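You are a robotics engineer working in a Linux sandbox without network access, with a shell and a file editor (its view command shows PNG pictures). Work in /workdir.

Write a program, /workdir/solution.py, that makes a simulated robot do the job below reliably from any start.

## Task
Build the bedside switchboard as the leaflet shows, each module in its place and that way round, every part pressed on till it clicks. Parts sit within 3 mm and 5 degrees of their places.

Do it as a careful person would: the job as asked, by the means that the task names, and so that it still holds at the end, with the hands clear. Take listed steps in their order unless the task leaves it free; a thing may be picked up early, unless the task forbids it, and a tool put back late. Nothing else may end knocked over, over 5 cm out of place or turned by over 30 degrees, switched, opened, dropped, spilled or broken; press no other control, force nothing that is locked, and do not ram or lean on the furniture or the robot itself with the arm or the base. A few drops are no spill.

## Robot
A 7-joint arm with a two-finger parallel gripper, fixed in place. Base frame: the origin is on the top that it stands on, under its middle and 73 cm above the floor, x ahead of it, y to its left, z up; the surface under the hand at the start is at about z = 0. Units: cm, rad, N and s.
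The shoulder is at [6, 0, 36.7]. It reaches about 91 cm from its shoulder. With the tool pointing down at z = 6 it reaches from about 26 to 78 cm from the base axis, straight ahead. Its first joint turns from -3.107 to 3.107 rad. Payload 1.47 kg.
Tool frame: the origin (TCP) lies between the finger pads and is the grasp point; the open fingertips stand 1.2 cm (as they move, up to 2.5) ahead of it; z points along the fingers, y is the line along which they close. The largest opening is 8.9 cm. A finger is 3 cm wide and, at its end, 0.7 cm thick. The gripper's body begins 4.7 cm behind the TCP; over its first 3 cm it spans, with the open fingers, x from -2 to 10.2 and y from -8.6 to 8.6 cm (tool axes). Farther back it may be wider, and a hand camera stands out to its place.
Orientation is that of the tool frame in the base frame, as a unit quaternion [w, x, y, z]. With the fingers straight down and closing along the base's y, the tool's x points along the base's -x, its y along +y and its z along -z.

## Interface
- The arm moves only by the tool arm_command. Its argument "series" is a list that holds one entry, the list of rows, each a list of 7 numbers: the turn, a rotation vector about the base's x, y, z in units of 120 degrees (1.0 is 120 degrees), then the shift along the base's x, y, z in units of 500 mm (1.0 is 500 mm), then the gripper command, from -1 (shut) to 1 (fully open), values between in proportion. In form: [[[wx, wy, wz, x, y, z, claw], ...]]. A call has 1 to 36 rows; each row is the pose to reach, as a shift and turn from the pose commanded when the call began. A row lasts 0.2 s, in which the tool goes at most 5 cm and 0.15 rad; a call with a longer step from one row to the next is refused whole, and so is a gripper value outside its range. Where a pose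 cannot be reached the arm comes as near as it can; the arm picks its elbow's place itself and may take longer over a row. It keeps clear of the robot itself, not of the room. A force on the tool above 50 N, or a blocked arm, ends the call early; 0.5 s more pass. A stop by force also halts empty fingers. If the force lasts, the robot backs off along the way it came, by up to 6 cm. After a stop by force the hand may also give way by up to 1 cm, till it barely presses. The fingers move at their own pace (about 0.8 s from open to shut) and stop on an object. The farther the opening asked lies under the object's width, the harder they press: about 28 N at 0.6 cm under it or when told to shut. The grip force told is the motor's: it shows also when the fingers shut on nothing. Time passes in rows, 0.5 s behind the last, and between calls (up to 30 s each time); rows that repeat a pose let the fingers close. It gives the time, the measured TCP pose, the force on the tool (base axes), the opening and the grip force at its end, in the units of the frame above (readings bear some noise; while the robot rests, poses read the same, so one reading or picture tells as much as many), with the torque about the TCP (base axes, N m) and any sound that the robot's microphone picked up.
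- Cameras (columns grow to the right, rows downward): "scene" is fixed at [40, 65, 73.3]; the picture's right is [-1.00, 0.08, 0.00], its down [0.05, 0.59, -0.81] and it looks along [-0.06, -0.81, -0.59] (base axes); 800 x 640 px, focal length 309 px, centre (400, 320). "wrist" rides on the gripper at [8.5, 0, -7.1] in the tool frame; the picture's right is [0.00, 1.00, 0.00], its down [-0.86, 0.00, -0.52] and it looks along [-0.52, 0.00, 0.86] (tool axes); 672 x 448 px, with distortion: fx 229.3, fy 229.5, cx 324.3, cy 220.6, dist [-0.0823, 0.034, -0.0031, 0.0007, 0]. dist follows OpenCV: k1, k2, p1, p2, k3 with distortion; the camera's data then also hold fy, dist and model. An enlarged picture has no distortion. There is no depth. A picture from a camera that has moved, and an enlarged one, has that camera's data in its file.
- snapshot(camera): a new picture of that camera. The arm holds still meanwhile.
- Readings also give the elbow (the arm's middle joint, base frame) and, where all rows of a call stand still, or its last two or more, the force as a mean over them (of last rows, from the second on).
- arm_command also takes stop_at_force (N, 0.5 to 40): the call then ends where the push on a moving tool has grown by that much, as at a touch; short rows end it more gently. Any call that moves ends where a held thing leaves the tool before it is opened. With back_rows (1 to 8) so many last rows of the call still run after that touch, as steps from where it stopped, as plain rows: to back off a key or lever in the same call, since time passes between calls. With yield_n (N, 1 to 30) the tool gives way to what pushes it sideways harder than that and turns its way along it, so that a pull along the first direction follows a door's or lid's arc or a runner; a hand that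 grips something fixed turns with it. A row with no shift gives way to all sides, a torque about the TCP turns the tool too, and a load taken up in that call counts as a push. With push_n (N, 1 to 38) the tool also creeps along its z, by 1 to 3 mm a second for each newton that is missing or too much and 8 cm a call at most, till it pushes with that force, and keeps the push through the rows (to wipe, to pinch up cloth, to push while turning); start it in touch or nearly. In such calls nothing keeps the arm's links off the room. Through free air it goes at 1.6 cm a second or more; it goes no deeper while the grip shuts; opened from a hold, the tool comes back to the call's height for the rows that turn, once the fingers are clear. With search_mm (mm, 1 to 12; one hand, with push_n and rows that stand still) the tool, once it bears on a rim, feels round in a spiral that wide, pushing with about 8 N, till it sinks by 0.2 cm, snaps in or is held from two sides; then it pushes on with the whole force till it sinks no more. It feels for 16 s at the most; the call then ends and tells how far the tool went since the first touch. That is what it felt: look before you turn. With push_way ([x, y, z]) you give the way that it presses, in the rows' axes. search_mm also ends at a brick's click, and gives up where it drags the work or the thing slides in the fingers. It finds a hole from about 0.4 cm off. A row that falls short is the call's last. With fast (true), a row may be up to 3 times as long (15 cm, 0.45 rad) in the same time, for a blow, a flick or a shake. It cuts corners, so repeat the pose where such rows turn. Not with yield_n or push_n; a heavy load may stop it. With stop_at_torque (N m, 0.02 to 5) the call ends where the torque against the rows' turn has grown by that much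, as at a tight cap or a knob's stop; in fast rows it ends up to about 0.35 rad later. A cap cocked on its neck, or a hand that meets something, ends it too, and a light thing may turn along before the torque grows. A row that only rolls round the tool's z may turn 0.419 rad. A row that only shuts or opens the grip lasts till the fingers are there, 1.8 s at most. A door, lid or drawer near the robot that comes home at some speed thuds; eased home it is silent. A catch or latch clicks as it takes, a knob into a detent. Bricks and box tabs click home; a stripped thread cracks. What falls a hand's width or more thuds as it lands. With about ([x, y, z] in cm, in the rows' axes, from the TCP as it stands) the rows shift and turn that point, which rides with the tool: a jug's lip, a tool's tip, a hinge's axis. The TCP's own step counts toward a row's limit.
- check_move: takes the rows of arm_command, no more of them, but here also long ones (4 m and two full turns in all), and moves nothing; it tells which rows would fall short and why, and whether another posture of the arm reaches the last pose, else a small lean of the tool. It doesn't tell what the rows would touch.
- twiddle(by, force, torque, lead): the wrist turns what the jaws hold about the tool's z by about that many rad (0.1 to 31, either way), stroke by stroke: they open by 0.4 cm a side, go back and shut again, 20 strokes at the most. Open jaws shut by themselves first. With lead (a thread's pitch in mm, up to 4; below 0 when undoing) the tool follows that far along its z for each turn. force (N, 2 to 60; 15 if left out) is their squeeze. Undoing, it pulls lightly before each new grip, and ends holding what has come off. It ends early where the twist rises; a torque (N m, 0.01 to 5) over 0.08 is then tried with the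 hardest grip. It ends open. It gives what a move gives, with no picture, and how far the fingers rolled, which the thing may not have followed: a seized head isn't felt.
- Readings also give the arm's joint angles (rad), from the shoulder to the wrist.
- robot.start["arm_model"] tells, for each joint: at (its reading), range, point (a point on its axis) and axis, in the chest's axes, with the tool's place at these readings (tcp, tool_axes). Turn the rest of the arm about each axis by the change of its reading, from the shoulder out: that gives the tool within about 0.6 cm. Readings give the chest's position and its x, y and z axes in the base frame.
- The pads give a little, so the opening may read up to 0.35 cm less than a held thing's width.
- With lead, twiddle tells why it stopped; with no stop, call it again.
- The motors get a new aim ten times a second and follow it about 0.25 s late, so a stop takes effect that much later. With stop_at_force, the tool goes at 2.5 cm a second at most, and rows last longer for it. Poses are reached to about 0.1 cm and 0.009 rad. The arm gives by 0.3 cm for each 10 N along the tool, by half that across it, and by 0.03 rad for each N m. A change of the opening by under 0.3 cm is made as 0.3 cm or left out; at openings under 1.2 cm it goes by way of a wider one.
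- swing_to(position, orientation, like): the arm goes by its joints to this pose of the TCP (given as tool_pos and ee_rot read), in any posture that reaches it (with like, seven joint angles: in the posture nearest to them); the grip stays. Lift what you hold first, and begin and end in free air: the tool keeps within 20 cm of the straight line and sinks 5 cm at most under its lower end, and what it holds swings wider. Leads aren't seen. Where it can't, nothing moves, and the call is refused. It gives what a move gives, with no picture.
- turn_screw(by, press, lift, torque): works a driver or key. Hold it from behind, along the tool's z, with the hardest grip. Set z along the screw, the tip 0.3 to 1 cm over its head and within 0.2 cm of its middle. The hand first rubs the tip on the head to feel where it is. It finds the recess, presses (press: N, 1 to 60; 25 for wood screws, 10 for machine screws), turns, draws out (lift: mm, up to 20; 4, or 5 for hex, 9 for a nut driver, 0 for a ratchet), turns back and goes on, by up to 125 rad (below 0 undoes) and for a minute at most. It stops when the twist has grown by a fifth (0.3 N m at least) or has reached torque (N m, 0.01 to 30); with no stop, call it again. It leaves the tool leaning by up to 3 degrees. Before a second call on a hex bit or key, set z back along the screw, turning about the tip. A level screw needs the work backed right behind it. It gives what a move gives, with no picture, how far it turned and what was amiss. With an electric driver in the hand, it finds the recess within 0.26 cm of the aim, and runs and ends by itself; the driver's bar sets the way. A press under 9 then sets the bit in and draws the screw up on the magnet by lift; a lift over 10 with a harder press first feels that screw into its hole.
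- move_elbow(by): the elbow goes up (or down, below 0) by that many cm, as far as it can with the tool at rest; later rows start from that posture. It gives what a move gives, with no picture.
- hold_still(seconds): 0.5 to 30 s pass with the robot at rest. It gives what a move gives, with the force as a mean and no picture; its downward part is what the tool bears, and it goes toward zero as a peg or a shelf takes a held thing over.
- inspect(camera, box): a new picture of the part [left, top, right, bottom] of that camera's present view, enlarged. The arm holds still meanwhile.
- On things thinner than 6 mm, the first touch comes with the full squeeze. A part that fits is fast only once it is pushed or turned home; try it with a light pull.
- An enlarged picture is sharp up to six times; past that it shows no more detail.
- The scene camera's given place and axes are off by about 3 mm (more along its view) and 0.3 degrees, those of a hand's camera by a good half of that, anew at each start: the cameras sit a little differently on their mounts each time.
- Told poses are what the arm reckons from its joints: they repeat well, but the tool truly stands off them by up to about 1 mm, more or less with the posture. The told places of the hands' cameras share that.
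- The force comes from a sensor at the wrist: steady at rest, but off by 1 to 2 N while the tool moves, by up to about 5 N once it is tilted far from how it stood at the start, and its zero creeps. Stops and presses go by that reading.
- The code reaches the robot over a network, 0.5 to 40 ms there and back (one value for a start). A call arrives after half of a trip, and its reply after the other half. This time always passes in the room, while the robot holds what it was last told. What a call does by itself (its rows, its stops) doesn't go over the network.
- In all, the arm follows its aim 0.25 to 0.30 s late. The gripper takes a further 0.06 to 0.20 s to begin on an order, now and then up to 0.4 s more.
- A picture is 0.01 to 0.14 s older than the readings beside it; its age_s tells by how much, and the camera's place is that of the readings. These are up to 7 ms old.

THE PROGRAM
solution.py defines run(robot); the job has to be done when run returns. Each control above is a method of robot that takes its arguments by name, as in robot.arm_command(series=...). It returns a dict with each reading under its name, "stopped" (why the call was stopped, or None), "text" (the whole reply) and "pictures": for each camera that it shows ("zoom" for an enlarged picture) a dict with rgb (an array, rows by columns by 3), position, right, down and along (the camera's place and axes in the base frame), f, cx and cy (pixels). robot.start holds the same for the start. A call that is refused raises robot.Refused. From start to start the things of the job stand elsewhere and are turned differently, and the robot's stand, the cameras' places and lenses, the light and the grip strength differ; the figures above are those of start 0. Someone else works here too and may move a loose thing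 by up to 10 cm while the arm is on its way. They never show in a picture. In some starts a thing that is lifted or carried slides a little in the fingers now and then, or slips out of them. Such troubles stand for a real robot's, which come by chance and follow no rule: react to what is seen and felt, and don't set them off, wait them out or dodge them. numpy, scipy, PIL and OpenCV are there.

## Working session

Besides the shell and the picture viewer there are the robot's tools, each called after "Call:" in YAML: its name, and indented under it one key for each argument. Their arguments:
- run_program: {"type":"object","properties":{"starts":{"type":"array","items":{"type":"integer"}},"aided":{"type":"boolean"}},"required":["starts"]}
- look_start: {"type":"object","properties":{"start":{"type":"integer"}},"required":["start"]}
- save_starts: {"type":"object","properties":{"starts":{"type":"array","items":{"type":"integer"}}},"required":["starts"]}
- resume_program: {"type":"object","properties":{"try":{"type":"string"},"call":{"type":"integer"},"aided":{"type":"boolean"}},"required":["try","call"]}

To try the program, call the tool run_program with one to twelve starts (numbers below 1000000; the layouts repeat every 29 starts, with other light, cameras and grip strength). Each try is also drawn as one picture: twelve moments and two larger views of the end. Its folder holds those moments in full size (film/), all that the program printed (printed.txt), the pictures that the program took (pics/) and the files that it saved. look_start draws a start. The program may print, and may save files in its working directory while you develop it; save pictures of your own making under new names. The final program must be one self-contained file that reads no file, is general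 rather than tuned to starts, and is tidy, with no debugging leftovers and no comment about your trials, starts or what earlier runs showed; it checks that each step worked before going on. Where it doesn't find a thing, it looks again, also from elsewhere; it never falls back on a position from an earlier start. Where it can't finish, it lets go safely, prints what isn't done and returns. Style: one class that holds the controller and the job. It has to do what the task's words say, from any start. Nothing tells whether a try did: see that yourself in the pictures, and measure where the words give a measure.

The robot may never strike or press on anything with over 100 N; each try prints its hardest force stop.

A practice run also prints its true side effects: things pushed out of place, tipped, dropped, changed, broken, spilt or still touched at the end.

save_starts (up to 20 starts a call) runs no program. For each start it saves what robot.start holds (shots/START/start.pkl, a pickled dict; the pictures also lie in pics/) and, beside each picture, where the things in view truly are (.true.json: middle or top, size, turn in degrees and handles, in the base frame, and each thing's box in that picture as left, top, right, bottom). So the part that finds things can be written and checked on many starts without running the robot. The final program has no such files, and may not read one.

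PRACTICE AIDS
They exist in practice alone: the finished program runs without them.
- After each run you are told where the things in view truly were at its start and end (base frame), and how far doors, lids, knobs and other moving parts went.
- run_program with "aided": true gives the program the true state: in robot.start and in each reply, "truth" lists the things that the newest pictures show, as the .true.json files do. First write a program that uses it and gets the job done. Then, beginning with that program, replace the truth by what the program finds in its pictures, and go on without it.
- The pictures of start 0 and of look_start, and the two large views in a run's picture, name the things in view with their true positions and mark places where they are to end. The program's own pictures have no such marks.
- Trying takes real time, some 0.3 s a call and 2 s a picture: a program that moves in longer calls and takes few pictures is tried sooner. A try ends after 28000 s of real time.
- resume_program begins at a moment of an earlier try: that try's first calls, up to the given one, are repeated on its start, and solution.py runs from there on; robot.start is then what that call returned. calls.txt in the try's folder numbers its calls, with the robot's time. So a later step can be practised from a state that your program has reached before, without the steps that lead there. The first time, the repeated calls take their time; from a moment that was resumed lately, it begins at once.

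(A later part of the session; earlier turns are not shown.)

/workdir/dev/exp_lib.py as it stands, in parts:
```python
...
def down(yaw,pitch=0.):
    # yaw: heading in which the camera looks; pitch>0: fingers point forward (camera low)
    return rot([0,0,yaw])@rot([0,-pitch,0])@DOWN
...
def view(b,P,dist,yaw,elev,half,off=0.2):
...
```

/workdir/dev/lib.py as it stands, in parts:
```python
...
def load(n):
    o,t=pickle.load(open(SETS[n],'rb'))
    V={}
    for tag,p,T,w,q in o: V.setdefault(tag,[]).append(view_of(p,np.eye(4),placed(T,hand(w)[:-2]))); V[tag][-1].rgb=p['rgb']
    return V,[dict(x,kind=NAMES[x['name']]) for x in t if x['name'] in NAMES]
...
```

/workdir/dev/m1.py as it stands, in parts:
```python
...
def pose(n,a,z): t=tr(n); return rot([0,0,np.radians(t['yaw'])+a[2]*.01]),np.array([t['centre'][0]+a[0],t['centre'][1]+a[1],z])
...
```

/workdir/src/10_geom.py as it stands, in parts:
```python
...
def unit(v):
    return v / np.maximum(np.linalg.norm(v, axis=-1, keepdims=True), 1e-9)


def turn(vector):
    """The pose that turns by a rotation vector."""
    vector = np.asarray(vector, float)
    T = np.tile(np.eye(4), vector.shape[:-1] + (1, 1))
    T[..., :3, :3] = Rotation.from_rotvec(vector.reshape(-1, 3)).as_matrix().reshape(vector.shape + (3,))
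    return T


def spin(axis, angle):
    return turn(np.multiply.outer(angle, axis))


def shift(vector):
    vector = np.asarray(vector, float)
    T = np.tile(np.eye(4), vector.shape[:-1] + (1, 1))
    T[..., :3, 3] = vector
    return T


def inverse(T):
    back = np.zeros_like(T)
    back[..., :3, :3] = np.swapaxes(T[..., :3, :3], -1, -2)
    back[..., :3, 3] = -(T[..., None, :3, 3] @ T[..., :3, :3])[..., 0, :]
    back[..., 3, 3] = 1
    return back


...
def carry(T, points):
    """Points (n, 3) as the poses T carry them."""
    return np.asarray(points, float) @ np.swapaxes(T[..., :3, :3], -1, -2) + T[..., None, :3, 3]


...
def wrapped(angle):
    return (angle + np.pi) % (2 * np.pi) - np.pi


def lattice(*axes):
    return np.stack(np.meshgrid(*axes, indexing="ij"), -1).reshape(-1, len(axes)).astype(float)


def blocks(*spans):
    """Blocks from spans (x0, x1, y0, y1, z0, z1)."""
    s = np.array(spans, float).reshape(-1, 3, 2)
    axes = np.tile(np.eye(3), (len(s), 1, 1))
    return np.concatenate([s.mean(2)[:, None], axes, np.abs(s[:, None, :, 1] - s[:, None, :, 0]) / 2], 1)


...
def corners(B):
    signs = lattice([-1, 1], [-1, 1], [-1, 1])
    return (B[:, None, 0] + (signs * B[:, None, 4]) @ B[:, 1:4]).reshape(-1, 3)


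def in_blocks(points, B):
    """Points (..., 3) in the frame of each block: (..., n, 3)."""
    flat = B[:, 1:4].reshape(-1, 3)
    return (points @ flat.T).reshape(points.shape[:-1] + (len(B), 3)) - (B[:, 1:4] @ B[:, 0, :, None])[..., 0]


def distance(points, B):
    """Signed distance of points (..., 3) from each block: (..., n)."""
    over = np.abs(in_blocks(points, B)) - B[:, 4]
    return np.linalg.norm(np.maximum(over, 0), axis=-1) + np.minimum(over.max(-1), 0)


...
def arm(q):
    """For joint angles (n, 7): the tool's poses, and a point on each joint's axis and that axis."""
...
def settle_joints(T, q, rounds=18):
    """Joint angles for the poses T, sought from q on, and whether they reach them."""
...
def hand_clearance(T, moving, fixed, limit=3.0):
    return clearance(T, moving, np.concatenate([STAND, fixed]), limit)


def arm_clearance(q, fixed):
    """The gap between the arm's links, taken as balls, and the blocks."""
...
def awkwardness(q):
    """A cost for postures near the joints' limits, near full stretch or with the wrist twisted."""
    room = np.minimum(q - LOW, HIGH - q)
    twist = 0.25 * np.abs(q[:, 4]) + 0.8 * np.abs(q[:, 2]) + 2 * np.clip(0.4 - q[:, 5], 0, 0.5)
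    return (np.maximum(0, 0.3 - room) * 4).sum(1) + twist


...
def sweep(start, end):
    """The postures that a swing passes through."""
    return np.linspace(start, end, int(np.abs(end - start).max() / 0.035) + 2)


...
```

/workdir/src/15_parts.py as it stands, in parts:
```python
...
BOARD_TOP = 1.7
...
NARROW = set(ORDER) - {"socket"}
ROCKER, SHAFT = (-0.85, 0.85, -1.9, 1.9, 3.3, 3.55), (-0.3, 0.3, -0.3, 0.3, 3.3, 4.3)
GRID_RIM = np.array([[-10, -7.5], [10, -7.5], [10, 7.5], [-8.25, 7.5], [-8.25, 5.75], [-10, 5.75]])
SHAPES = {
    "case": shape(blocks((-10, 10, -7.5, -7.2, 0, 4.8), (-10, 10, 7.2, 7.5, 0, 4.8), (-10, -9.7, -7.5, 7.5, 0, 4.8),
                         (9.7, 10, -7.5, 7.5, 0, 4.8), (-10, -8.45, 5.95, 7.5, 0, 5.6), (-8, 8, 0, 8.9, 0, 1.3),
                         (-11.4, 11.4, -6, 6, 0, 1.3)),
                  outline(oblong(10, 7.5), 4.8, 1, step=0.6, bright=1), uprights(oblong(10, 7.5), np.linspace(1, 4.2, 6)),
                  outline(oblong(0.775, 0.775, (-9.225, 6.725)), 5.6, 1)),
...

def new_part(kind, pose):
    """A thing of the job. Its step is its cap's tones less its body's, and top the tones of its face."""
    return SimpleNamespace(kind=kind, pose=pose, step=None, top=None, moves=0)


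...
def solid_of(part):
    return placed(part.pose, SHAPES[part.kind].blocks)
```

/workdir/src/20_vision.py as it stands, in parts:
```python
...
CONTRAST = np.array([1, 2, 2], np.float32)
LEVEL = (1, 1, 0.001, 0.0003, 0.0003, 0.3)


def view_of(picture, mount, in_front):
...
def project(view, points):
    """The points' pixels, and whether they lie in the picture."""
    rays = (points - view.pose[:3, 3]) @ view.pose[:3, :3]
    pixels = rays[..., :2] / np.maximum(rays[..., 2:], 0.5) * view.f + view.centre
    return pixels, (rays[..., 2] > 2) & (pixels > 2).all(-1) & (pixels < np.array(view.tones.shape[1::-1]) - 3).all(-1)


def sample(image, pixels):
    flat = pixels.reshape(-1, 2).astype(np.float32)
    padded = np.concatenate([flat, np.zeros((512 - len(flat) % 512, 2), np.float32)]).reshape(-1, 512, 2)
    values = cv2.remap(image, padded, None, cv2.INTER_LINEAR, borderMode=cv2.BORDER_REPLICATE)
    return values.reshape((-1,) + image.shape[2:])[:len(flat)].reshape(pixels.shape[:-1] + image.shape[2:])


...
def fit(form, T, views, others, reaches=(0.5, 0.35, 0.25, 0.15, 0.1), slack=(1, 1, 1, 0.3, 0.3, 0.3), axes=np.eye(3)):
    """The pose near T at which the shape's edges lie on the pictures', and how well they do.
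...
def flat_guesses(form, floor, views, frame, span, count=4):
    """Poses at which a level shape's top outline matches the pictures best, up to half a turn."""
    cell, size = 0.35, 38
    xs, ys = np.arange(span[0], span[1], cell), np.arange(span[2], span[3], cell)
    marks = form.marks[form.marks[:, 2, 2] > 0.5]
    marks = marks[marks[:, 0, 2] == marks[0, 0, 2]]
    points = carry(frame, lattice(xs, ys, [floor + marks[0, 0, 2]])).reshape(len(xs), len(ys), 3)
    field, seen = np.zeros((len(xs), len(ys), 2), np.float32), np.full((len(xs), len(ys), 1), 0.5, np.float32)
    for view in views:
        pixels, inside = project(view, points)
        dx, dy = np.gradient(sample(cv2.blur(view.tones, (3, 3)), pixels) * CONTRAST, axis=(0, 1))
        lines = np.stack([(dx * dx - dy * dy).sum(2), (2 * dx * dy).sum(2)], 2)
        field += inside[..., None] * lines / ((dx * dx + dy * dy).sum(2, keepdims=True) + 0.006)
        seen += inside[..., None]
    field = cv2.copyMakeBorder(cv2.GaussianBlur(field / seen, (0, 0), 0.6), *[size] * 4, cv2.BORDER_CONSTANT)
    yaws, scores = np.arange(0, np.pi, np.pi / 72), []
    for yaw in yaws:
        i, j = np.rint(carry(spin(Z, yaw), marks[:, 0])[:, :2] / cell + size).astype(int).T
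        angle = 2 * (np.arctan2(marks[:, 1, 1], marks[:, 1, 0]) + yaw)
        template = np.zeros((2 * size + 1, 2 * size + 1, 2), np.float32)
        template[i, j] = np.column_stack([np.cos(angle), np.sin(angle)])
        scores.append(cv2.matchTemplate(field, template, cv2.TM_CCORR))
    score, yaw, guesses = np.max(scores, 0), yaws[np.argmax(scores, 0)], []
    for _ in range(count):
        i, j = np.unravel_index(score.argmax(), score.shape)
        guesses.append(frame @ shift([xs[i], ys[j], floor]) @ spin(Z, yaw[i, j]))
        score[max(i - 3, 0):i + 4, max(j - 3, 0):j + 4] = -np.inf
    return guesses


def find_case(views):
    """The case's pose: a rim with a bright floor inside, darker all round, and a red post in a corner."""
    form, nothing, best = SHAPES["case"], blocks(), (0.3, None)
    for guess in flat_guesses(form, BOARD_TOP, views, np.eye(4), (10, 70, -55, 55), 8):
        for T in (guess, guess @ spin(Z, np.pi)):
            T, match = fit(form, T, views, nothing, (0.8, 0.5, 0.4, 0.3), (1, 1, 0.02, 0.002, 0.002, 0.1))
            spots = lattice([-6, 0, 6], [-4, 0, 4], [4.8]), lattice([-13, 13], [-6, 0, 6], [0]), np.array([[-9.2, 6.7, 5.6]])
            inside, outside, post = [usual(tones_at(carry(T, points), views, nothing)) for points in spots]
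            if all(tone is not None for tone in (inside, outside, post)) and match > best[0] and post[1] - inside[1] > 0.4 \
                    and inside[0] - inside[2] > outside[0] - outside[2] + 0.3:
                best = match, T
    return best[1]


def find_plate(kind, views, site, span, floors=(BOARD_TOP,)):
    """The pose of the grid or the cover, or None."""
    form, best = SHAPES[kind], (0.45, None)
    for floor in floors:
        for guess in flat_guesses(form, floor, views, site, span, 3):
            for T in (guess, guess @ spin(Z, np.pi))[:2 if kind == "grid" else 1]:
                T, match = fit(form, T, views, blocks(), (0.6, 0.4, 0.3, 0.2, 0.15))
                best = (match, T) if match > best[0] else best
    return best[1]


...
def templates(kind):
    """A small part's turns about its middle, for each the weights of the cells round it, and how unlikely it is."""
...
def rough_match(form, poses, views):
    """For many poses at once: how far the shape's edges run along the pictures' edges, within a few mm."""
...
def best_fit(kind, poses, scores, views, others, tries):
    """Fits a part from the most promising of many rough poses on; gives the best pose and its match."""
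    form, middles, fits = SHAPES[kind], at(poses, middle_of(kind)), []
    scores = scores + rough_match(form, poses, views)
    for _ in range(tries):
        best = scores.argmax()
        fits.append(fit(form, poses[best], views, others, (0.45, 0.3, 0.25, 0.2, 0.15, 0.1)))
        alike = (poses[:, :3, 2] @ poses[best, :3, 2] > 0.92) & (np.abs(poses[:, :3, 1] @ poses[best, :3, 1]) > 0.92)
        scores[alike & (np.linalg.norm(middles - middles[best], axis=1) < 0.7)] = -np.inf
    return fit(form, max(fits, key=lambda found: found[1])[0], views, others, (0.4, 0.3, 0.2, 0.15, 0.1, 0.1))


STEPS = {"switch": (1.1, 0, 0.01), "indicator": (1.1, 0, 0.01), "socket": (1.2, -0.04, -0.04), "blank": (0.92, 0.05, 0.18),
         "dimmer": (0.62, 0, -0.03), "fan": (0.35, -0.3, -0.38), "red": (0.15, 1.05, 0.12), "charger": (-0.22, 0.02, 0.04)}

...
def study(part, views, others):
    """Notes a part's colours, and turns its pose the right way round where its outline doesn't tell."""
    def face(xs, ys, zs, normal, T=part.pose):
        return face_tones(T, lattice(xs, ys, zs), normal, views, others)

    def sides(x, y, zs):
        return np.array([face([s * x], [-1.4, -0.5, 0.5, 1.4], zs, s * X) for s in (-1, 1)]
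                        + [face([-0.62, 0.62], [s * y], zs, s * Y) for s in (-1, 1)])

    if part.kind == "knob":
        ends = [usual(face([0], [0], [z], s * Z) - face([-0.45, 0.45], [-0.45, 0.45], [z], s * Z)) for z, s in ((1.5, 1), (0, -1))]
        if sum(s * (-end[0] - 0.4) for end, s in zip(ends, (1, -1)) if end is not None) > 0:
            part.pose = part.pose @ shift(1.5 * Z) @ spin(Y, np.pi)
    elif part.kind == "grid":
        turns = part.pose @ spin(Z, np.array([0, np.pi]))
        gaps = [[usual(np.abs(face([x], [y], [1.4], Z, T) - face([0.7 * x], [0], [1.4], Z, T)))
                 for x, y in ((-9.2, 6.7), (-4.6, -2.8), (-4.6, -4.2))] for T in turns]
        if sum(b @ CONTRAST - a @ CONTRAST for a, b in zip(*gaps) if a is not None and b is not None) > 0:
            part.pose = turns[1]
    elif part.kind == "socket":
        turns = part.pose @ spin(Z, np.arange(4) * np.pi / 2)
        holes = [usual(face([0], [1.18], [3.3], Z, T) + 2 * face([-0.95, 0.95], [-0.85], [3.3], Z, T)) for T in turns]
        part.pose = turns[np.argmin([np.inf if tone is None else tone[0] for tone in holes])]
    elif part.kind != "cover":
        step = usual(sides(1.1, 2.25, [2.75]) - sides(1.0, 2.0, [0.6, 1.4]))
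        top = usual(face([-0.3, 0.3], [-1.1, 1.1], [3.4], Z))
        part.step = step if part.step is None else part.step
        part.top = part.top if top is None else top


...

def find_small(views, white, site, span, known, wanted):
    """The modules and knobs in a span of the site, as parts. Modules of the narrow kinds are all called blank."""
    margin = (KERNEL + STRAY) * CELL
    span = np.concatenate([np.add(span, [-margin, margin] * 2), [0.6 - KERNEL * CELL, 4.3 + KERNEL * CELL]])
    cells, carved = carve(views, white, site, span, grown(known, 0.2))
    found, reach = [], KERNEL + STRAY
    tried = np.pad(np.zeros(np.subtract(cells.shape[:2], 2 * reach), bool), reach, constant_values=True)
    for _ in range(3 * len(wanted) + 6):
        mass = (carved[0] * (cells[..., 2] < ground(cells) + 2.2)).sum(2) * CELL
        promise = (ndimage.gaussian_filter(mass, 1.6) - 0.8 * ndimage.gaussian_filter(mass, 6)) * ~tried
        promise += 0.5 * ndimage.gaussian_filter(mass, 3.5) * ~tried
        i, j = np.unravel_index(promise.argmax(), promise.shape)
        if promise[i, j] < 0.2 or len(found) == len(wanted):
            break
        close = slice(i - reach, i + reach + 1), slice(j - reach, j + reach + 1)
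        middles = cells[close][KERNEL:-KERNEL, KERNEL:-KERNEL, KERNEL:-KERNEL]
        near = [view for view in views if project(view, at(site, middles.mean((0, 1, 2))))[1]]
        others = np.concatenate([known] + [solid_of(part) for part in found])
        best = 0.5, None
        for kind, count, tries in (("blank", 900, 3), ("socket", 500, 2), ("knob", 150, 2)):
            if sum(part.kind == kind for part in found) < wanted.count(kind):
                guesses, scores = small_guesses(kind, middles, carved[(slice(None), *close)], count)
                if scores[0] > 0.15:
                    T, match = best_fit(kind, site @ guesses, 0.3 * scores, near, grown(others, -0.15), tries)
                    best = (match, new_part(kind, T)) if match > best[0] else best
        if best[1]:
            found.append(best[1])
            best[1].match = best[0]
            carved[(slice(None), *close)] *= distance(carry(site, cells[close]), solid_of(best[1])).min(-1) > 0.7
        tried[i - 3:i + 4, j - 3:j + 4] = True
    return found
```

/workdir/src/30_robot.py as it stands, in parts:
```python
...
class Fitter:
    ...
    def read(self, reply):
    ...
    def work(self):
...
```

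```bash
cd /workdir; cp -r src /tmp/src_v1; python3 - <<'EOF'
def sub(path,*pairs):
    s=open(path).read()
    for a,b in pairs:
        assert s.count(a)==1,(path,s.count(a),a[:60]); s=s.replace(a,b)
    open(path,'w').write(s)
sub('src/15_parts.py',
('(-0.85, 0.85, -1.9, 1.9, 3.3, 3.55)','(-0.87, 0.87, -1.9, 1.9, 3.3, 3.6)'),
('''def new_part(kind, pose):
    """A thing of the job. Its step is its cap's tones less its body's, and top the tones of its face."""
    return SimpleNamespace(kind=kind, pose=pose, step=None, top=None, moves=0)''',
'''def new_part(kind, pose, match=1.0):
    """A thing of the job, with how well it matched the pictures and how often it has been put down.

    Its step is its cap's tones less its body's, and top the tones of its face.
    """
    return SimpleNamespace(kind=kind, pose=pose, match=match, moves=0, step=None, top=None)'''))
sub('src/20_vision.py',
('''"""Poses at which a level shape's top outline matches the pictures best, up to half a turn."""''',
 '''"""Scores and poses, up to half a turn, at which a shape that is level in a frame matches the pictures best."""'''),
('guesses.append(frame @ shift([xs[i], ys[j], floor]) @ spin(Z, yaw[i, j]))','guesses.append((score[i, j], frame @ shift([xs[i], ys[j], floor]) @ spin(Z, yaw[i, j])))'),
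('for guess in flat_guesses(form, BOARD_TOP, views, np.eye(4), (10, 70, -55, 55), 8):','for _, guess in flat_guesses(form, BOARD_TOP, views, np.eye(4), (10, 70, -55, 55), 8):'),
('''def find_plate(kind, views, site, span, floors=(BOARD_TOP,)):
    """The pose of the grid or the cover, or None."""
    form, best = SHAPES[kind], (0.45, None)
    for floor in floors:
        for guess in flat_guesses(form, floor, views, site, span, 3):
            for T in (guess, guess @ spin(Z, np.pi))[:2 if kind == "grid" else 1]:
                T, match = fit(form, T, views, blocks(), (0.6, 0.4, 0.3, 0.2, 0.15))
                best = (match, T) if match > best[0] else best
    return best[1]
''','''def leaning_frames(site, work):
    """Frames whose floors touch the work from above and at a slant from all sides."""
    points = carry(inverse(site), corners(work))
    about, slant = np.vstack([[0, 0], lattice(np.arange(16) * np.pi / 8, np.arange(1, 8) * 0.11)]).T
    turns = spin(Z, about) @ spin(Y, slant) @ spin(Z, -about)
    heights = turns[:, :3, 2] @ points.T
    touching = heights > heights.max(1, keepdims=True) - 0.1
    return site @ shift(touching @ points / touching.sum(1, keepdims=True)) @ turns


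def find_plate(kind, views, site, span, work):
    """The grid or the cover as a part, or None. It may lie on the ground, on the work or against it."""
    form, best = SHAPES[kind], new_part(kind, None, 0.45)
    near_work = span[0] < 15 and span[1] > -15
    on_ground = [(floor, site, span) for floor in (0.3, 3.2)]
    on_work = [(floor, site, (-9, 9, -9, 9)) for floor in (6, 7, 8)] \\
        + [(-0.4, frame, (-13, 13, -13, 13)) for frame in leaning_frames(site, work)]
    for planes in ([(BOARD_TOP, site, span)], on_ground, on_work * near_work):
        guesses = [guess for floor, frame, area in planes for guess in flat_guesses(form, floor, views, frame, area, 3)]
        for _, guess in sorted(guesses, key=lambda found: -found[0])[:6]:
            for T in (guess, guess @ spin(Z, np.pi))[:2 if kind == "grid" else 1]:
                T, match = fit(form, T, views, blocks(), (0.8, 0.6, 0.4, 0.3, 0.2, 0.15))
                best = new_part(kind, T, match) if match > best.match else best
        if best.match > 0.62:
            break
    return None if best.pose is None else best
'''),
('''    scores = scores + rough_match(form, poses, views)
''','''    scores = scores + np.concatenate([rough_match(form, some, views) for some in np.array_split(poses, len(poses) // 5000 + 1)])
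'''),
('''STEPS = {"switch": (1.1, 0, 0.01), "indicator": (1.1, 0, 0.01), "socket": (1.2, -0.04, -0.04), "blank": (0.92, 0.05, 0.18),
         "dimmer": (0.62, 0, -0.03), "fan": (0.35, -0.3, -0.38), "red": (0.15, 1.05, 0.12), "charger": (-0.22, 0.02, 0.04)}''',
'''STEPS = {"switch": (1.03, 0.02, 0.03), "indicator": (1.03, 0.02, 0.03), "blank": (0.95, 0.07, 0.19), "dimmer": (0.62, 0, -0.01),
         "fan": (0.38, -0.27, -0.35), "red": (0.17, 1.0, 0.1), "charger": (-0.15, 0.02, 0.03)}'''),
('''        part.step = step if part.step is None else part.step
''','''        if step is not None:
            part.step = step if part.step is None else (part.step + step) / 2
'''),
('''def find_small(views, white, site, span, known, wanted):
    """The modules and knobs in a span of the site, as parts. Modules of the narrow kinds are all called blank."""''',
'''def find_small(views, white, site, span, known, wanted, least):
    """The modules and knobs in a span of the site that match at least so well. All narrow modules are called blank."""'''),
('''        if promise[i, j] < 0.2 or len(found) == len(wanted):
''','''        sure = [part.kind for part in found if part.match > SURE]
        if promise[i, j] < 0.2 or len(sure) == len(wanted):
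'''),
('''        best = 0.5, None
''','''        best = new_part(None, None, least)
'''),
('if sum(part.kind == kind for part in found) < wanted.count(kind):','if sure.count(kind) < wanted.count(kind):'),
('''                    best = (match, new_part(kind, T)) if match > best[0] else best
        if best[1]:
            found.append(best[1])
            best[1].match = best[0]
            carved[(slice(None), *close)] *= distance(carry(site, cells[close]), solid_of(best[1])).min(-1) > 0.7
        tried[i - 3:i + 4, j - 3:j + 4] = True
    return found
''','''                    best = new_part(kind, T, match) if match > best.match else best
        if best.kind:
            found.append(best)
            carved[(slice(None), *close)] *= distance(carry(site, cells[close]), solid_of(best)).min(-1) > 0.7
        tried[i - 3:i + 4, j - 3:j + 4] = True
    found.sort(key=lambda part: -part.match)
    return [part for kind in sorted(set(wanted)) for part in [one for one in found if one.kind == kind][:wanted.count(kind)]]


def newly_there(before, after, site):
    """The middle of what has come to lie on the work between two like pictures of it, or None."""
    xs, ys = np.arange(-10.5, 10.5, 0.1), np.arange(-8, 8, 0.1)
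    points = carry(site, lattice(xs, ys, [8])).reshape(len(xs), len(ys), 3)
    change = np.subtract(*[sample(view.tones, project(view, points)[0]) for view in (before, after)])
    change = np.linalg.norm((change - np.median(change, (0, 1))) * CONTRAST, axis=2)
    patches = ndimage.label(ndimage.binary_closing(ndimage.binary_opening(change > 0.22, np.ones((4, 4))), np.ones((7, 7))))[0]
    sizes = np.bincount(patches.ravel(), minlength=2)[1:]
    if sizes.max() < 90:
        return None
    middle = points[patches == sizes.argmax() + 1].mean(0)
    sight = after.pose[:3, 3] - middle
    return middle + sight / sight[2]


def guesses_on_work(kind, middle, work):
    """Poses in which a small part rests on the work near a place, and how likely they are."""
    turns, _, leaning = templates(kind)
    level = lattice(*[np.arange(-30, 31) * 0.2] * 2, [0]) + middle
    below = (np.abs(in_blocks(level, work)[..., :2]) < work[:, 4, :2]).all(-1)
    heights = (below * (work[:, 0, 2] + work[:, 4, 2])).max(1).reshape(61, 61).astype(np.float32)
    offsets = lattice(*[np.arange(-6, 7) * 0.3] * 2, [0])
    points = carry(turns, np.concatenate([SHAPES[kind].marks[::4, 0], corners(SHAPES[kind].blocks)]))
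    rise = np.array([(sample(heights, (points + offset)[..., 1::-1] / 0.2 + 30) - points[..., 2]).max(1) for offset in offsets])
    poses = shift((offsets + middle * [1, 1, 0])[:, None] + (rise - 0.25 * leaning)[..., None] * Z) @ turns
    return poses.reshape(-1, 4, 4), (-0.015 * (offsets ** 2).sum(1, keepdims=True) - 0.03 * leaning).ravel()
'''),
('LEVEL = (1, 1, 0.001, 0.0003, 0.0003, 0.3)\n','LEVEL = (1, 1, 0.001, 0.0003, 0.0003, 0.3)\nSURE = 0.64\n'))
EOF
cat dev/t_nw.py; ls /tmp/nw*.pkl
```

```text
from lib import *
e,moving,fixed=pickle.load(open('/tmp/nw.pkl','rb')); print(e)
T=arm(e)[0]
for up,draw in ((3,0),(6,0),(11,.3),(16,.7),(22,1)):
    inward=(42-np.linalg.norm(T[:,:2,3],axis=1,keepdims=True))*unit(T[:,:3,3]*[1,1,0])
    r,ok=settle_joints(shift(up*Z+draw*inward)@T,e,8); print(up,r,ok)
    for a,b in ((e[0],r[0]),(r[0],r[1]),(r[1],e[1])):
        q=sweep(a,b); print('    ',hand_clearance(arm(q)[0],moving,fixed).min().round(2),arm_clearance(q,fixed).min().round(2), hand_clearance(arm(q)[0],moving,fixed)[-8:])
/tmp/nw.pkl
/tmp/nw19.pkl
/tmp/nw7.pkl
```

```bash
cd /workdir/dev; python3 - <<'EOF'
from lib import *
for n in (7,19):
    e,moving,fixed=pickle.load(open(f'/tmp/nw{n}.pkl','rb')); T=arm(e)[0]; print(e,T[:,:3,3],T[:,:3,0],hand_clearance(T,moving,fixed),arm_clearance(e,fixed),len(moving),awkwardness(e))
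    q=sweep(*e)[::8]; print(hand_clearance(arm(q)[0],moving,fixed),arm_clearance(q,fixed))
    g=e[1].copy(); g[4]-=np.sign(g[4])*np.pi; g[5]*=-1; g[6]=wrapped(g[6]+np.pi); print(settle_joints(T[1:],g[None]))
EOF
```

```text
[[-0.53 -0.01  0.    2.67  0.    0.49 -2.1 ]
 [-0.05  0.09 -0.4   2.79 -3.   -0.27 -0.87]] [[ 36.47 -17.95  14.78]
 [ 21.36  -6.42   9.68]] [[-0.    1.   -0.  ]
 [-0.96 -0.27 -0.  ]] [2.32 1.55] [8.5  4.36] 15 [0.   3.32]
[ 2.32  2.04  1.95  1.74  1.38  1.53  1.18  0.24 -0.49 -1.   -1.14] [8.5  8.31 8.12 7.95 7.78 7.61 7.45 7.3  7.15 6.99 5.74]
(array([[ 0.44, -0.43, -1.3 ,  3.08, -1.01,  0.5 ,  3.  ]]), array([False]))
[[ 0.38 -0.09  0.    2.76 -0.    0.48  1.95]
 [ 0.16  0.1   0.38  2.78  3.   -0.27  0.96]] [[36.46 12.01 14.78]
 [21.08  7.89  9.68]] [[-0.   -1.    0.  ]
 [-0.96  0.28 -0.  ]] [2.32 1.82] [7.05 4.12] 15 [0.   3.25]
[ 2.32  2.09  1.97  1.77  1.4   0.79 -0.04  0.09 -0.2  -0.9  -1.06] [7.05 6.97 6.89 6.82 6.77 6.72 6.69 6.66 6.63 6.62 5.48]
(array([[-0.38, -0.48,  1.3 ,  3.08,  1.08,  0.54, -3.  ]]), array([False]))
```

```bash
cd /workdir/dev; python3 - <<'EOF'
from lib import *
for n in (7,):
    e,moving,fixed=pickle.load(open(f'/tmp/nw{n}.pkl','rb')); T=arm(e)[0]
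    for up,draw in ((3,0),(6,0),(11,.3),(15,.75),(21,1),(5,.4),(8,.6)):
        inward=(42-np.linalg.norm(T[:,:2,3],axis=1,keepdims=True))*unit(T[:,:3,3]*[1,1,0])
        r,ok=settle_joints(shift(up*Z+draw*inward)@T,e,8); print(up,draw,r[1],ok,hand_clearance(arm(r)[0],moving,fixed))
        for a,b in ((r[0],r[1]),(r[1],e[1])):
            q=sweep(a,b); print('    ',hand_clearance(arm(q)[0],moving,fixed).min().round(2),arm_clearance(q,fixed).min().round(2), hand_clearance(arm(q)[0],moving,fixed)[-8:])
EOF
```

```text
3 0 [ 0.83  0.05 -1.29  2.76 -3.   -0.4  -0.87] [ True False] [3.  1.6]
     0.96 5.13 [1.04 1.1  1.17 1.24 1.29 1.33 1.36 1.6 ]
     1.55 4.36 [1.62 1.62 1.61 1.6  1.59 1.58 1.57 1.55]
6 0 [-0.88 -0.17  0.42  2.79 -3.   -0.52 -0.87] [ True  True] [3. 1.]
     1.0 4.36 [3.   2.41 1.81 1.59 1.85 1.95 1.44 1.  ]
     0.91 4.36 [0.91 0.98 1.06 1.15 1.25 1.35 1.45 1.55]
11 0.3 [-1.12 -0.15  0.68  2.55 -3.   -0.71 -0.83] [ True  True] [3. 3.]
     3.0 10.07 [3. 3. 3. 3. 3. 3. 3. 3.]
     0.32 4.36 [1.02 0.7  0.39 0.32 0.63 0.93 1.24 1.55]
15 0.75 [ 0.51  0.14 -0.93  2.19 -3.   -0.88 -0.78] [ True  True] [3. 3.]
     3.0 6.82 [3. 3. 3. 3. 3. 3. 3. 3.]
     0.05 4.36 [3.   2.4  1.92 1.23 0.67 0.05 0.62 1.55]
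21 1 [ 0.24  0.2  -0.66  1.9  -3.   -1.09 -0.76] [ True  True] [3. 3.]
     -4.03 1.1 [3. 3. 3. 3. 3. 3. 3. 3.]
     -0.06 2.53 [ 2.63  1.97  1.58  0.97  0.49 -0.06  0.59  1.55]
5 0.4 [ 0.18  0.13 -0.59  2.52 -3.   -0.52 -0.81] [ True  True] [3. 3.]
     3.0 9.33 [3. 3. 3. 3. 3. 3. 3. 3.]
     -0.03 4.36 [ 2.83  2.12  1.7   1.06  0.55 -0.03  0.57  1.55]
8 0.6 [ 0.17  0.16 -0.57  2.36 -3.   -0.65 -0.79] [ True  True] [3. 3.]
     3.0 10.3 [3. 3. 3. 3. 3. 3. 3. 3.]
     -0.14 4.36 [ 2.34  1.89  1.39  0.82  0.38 -0.14  0.61  1.55]
```

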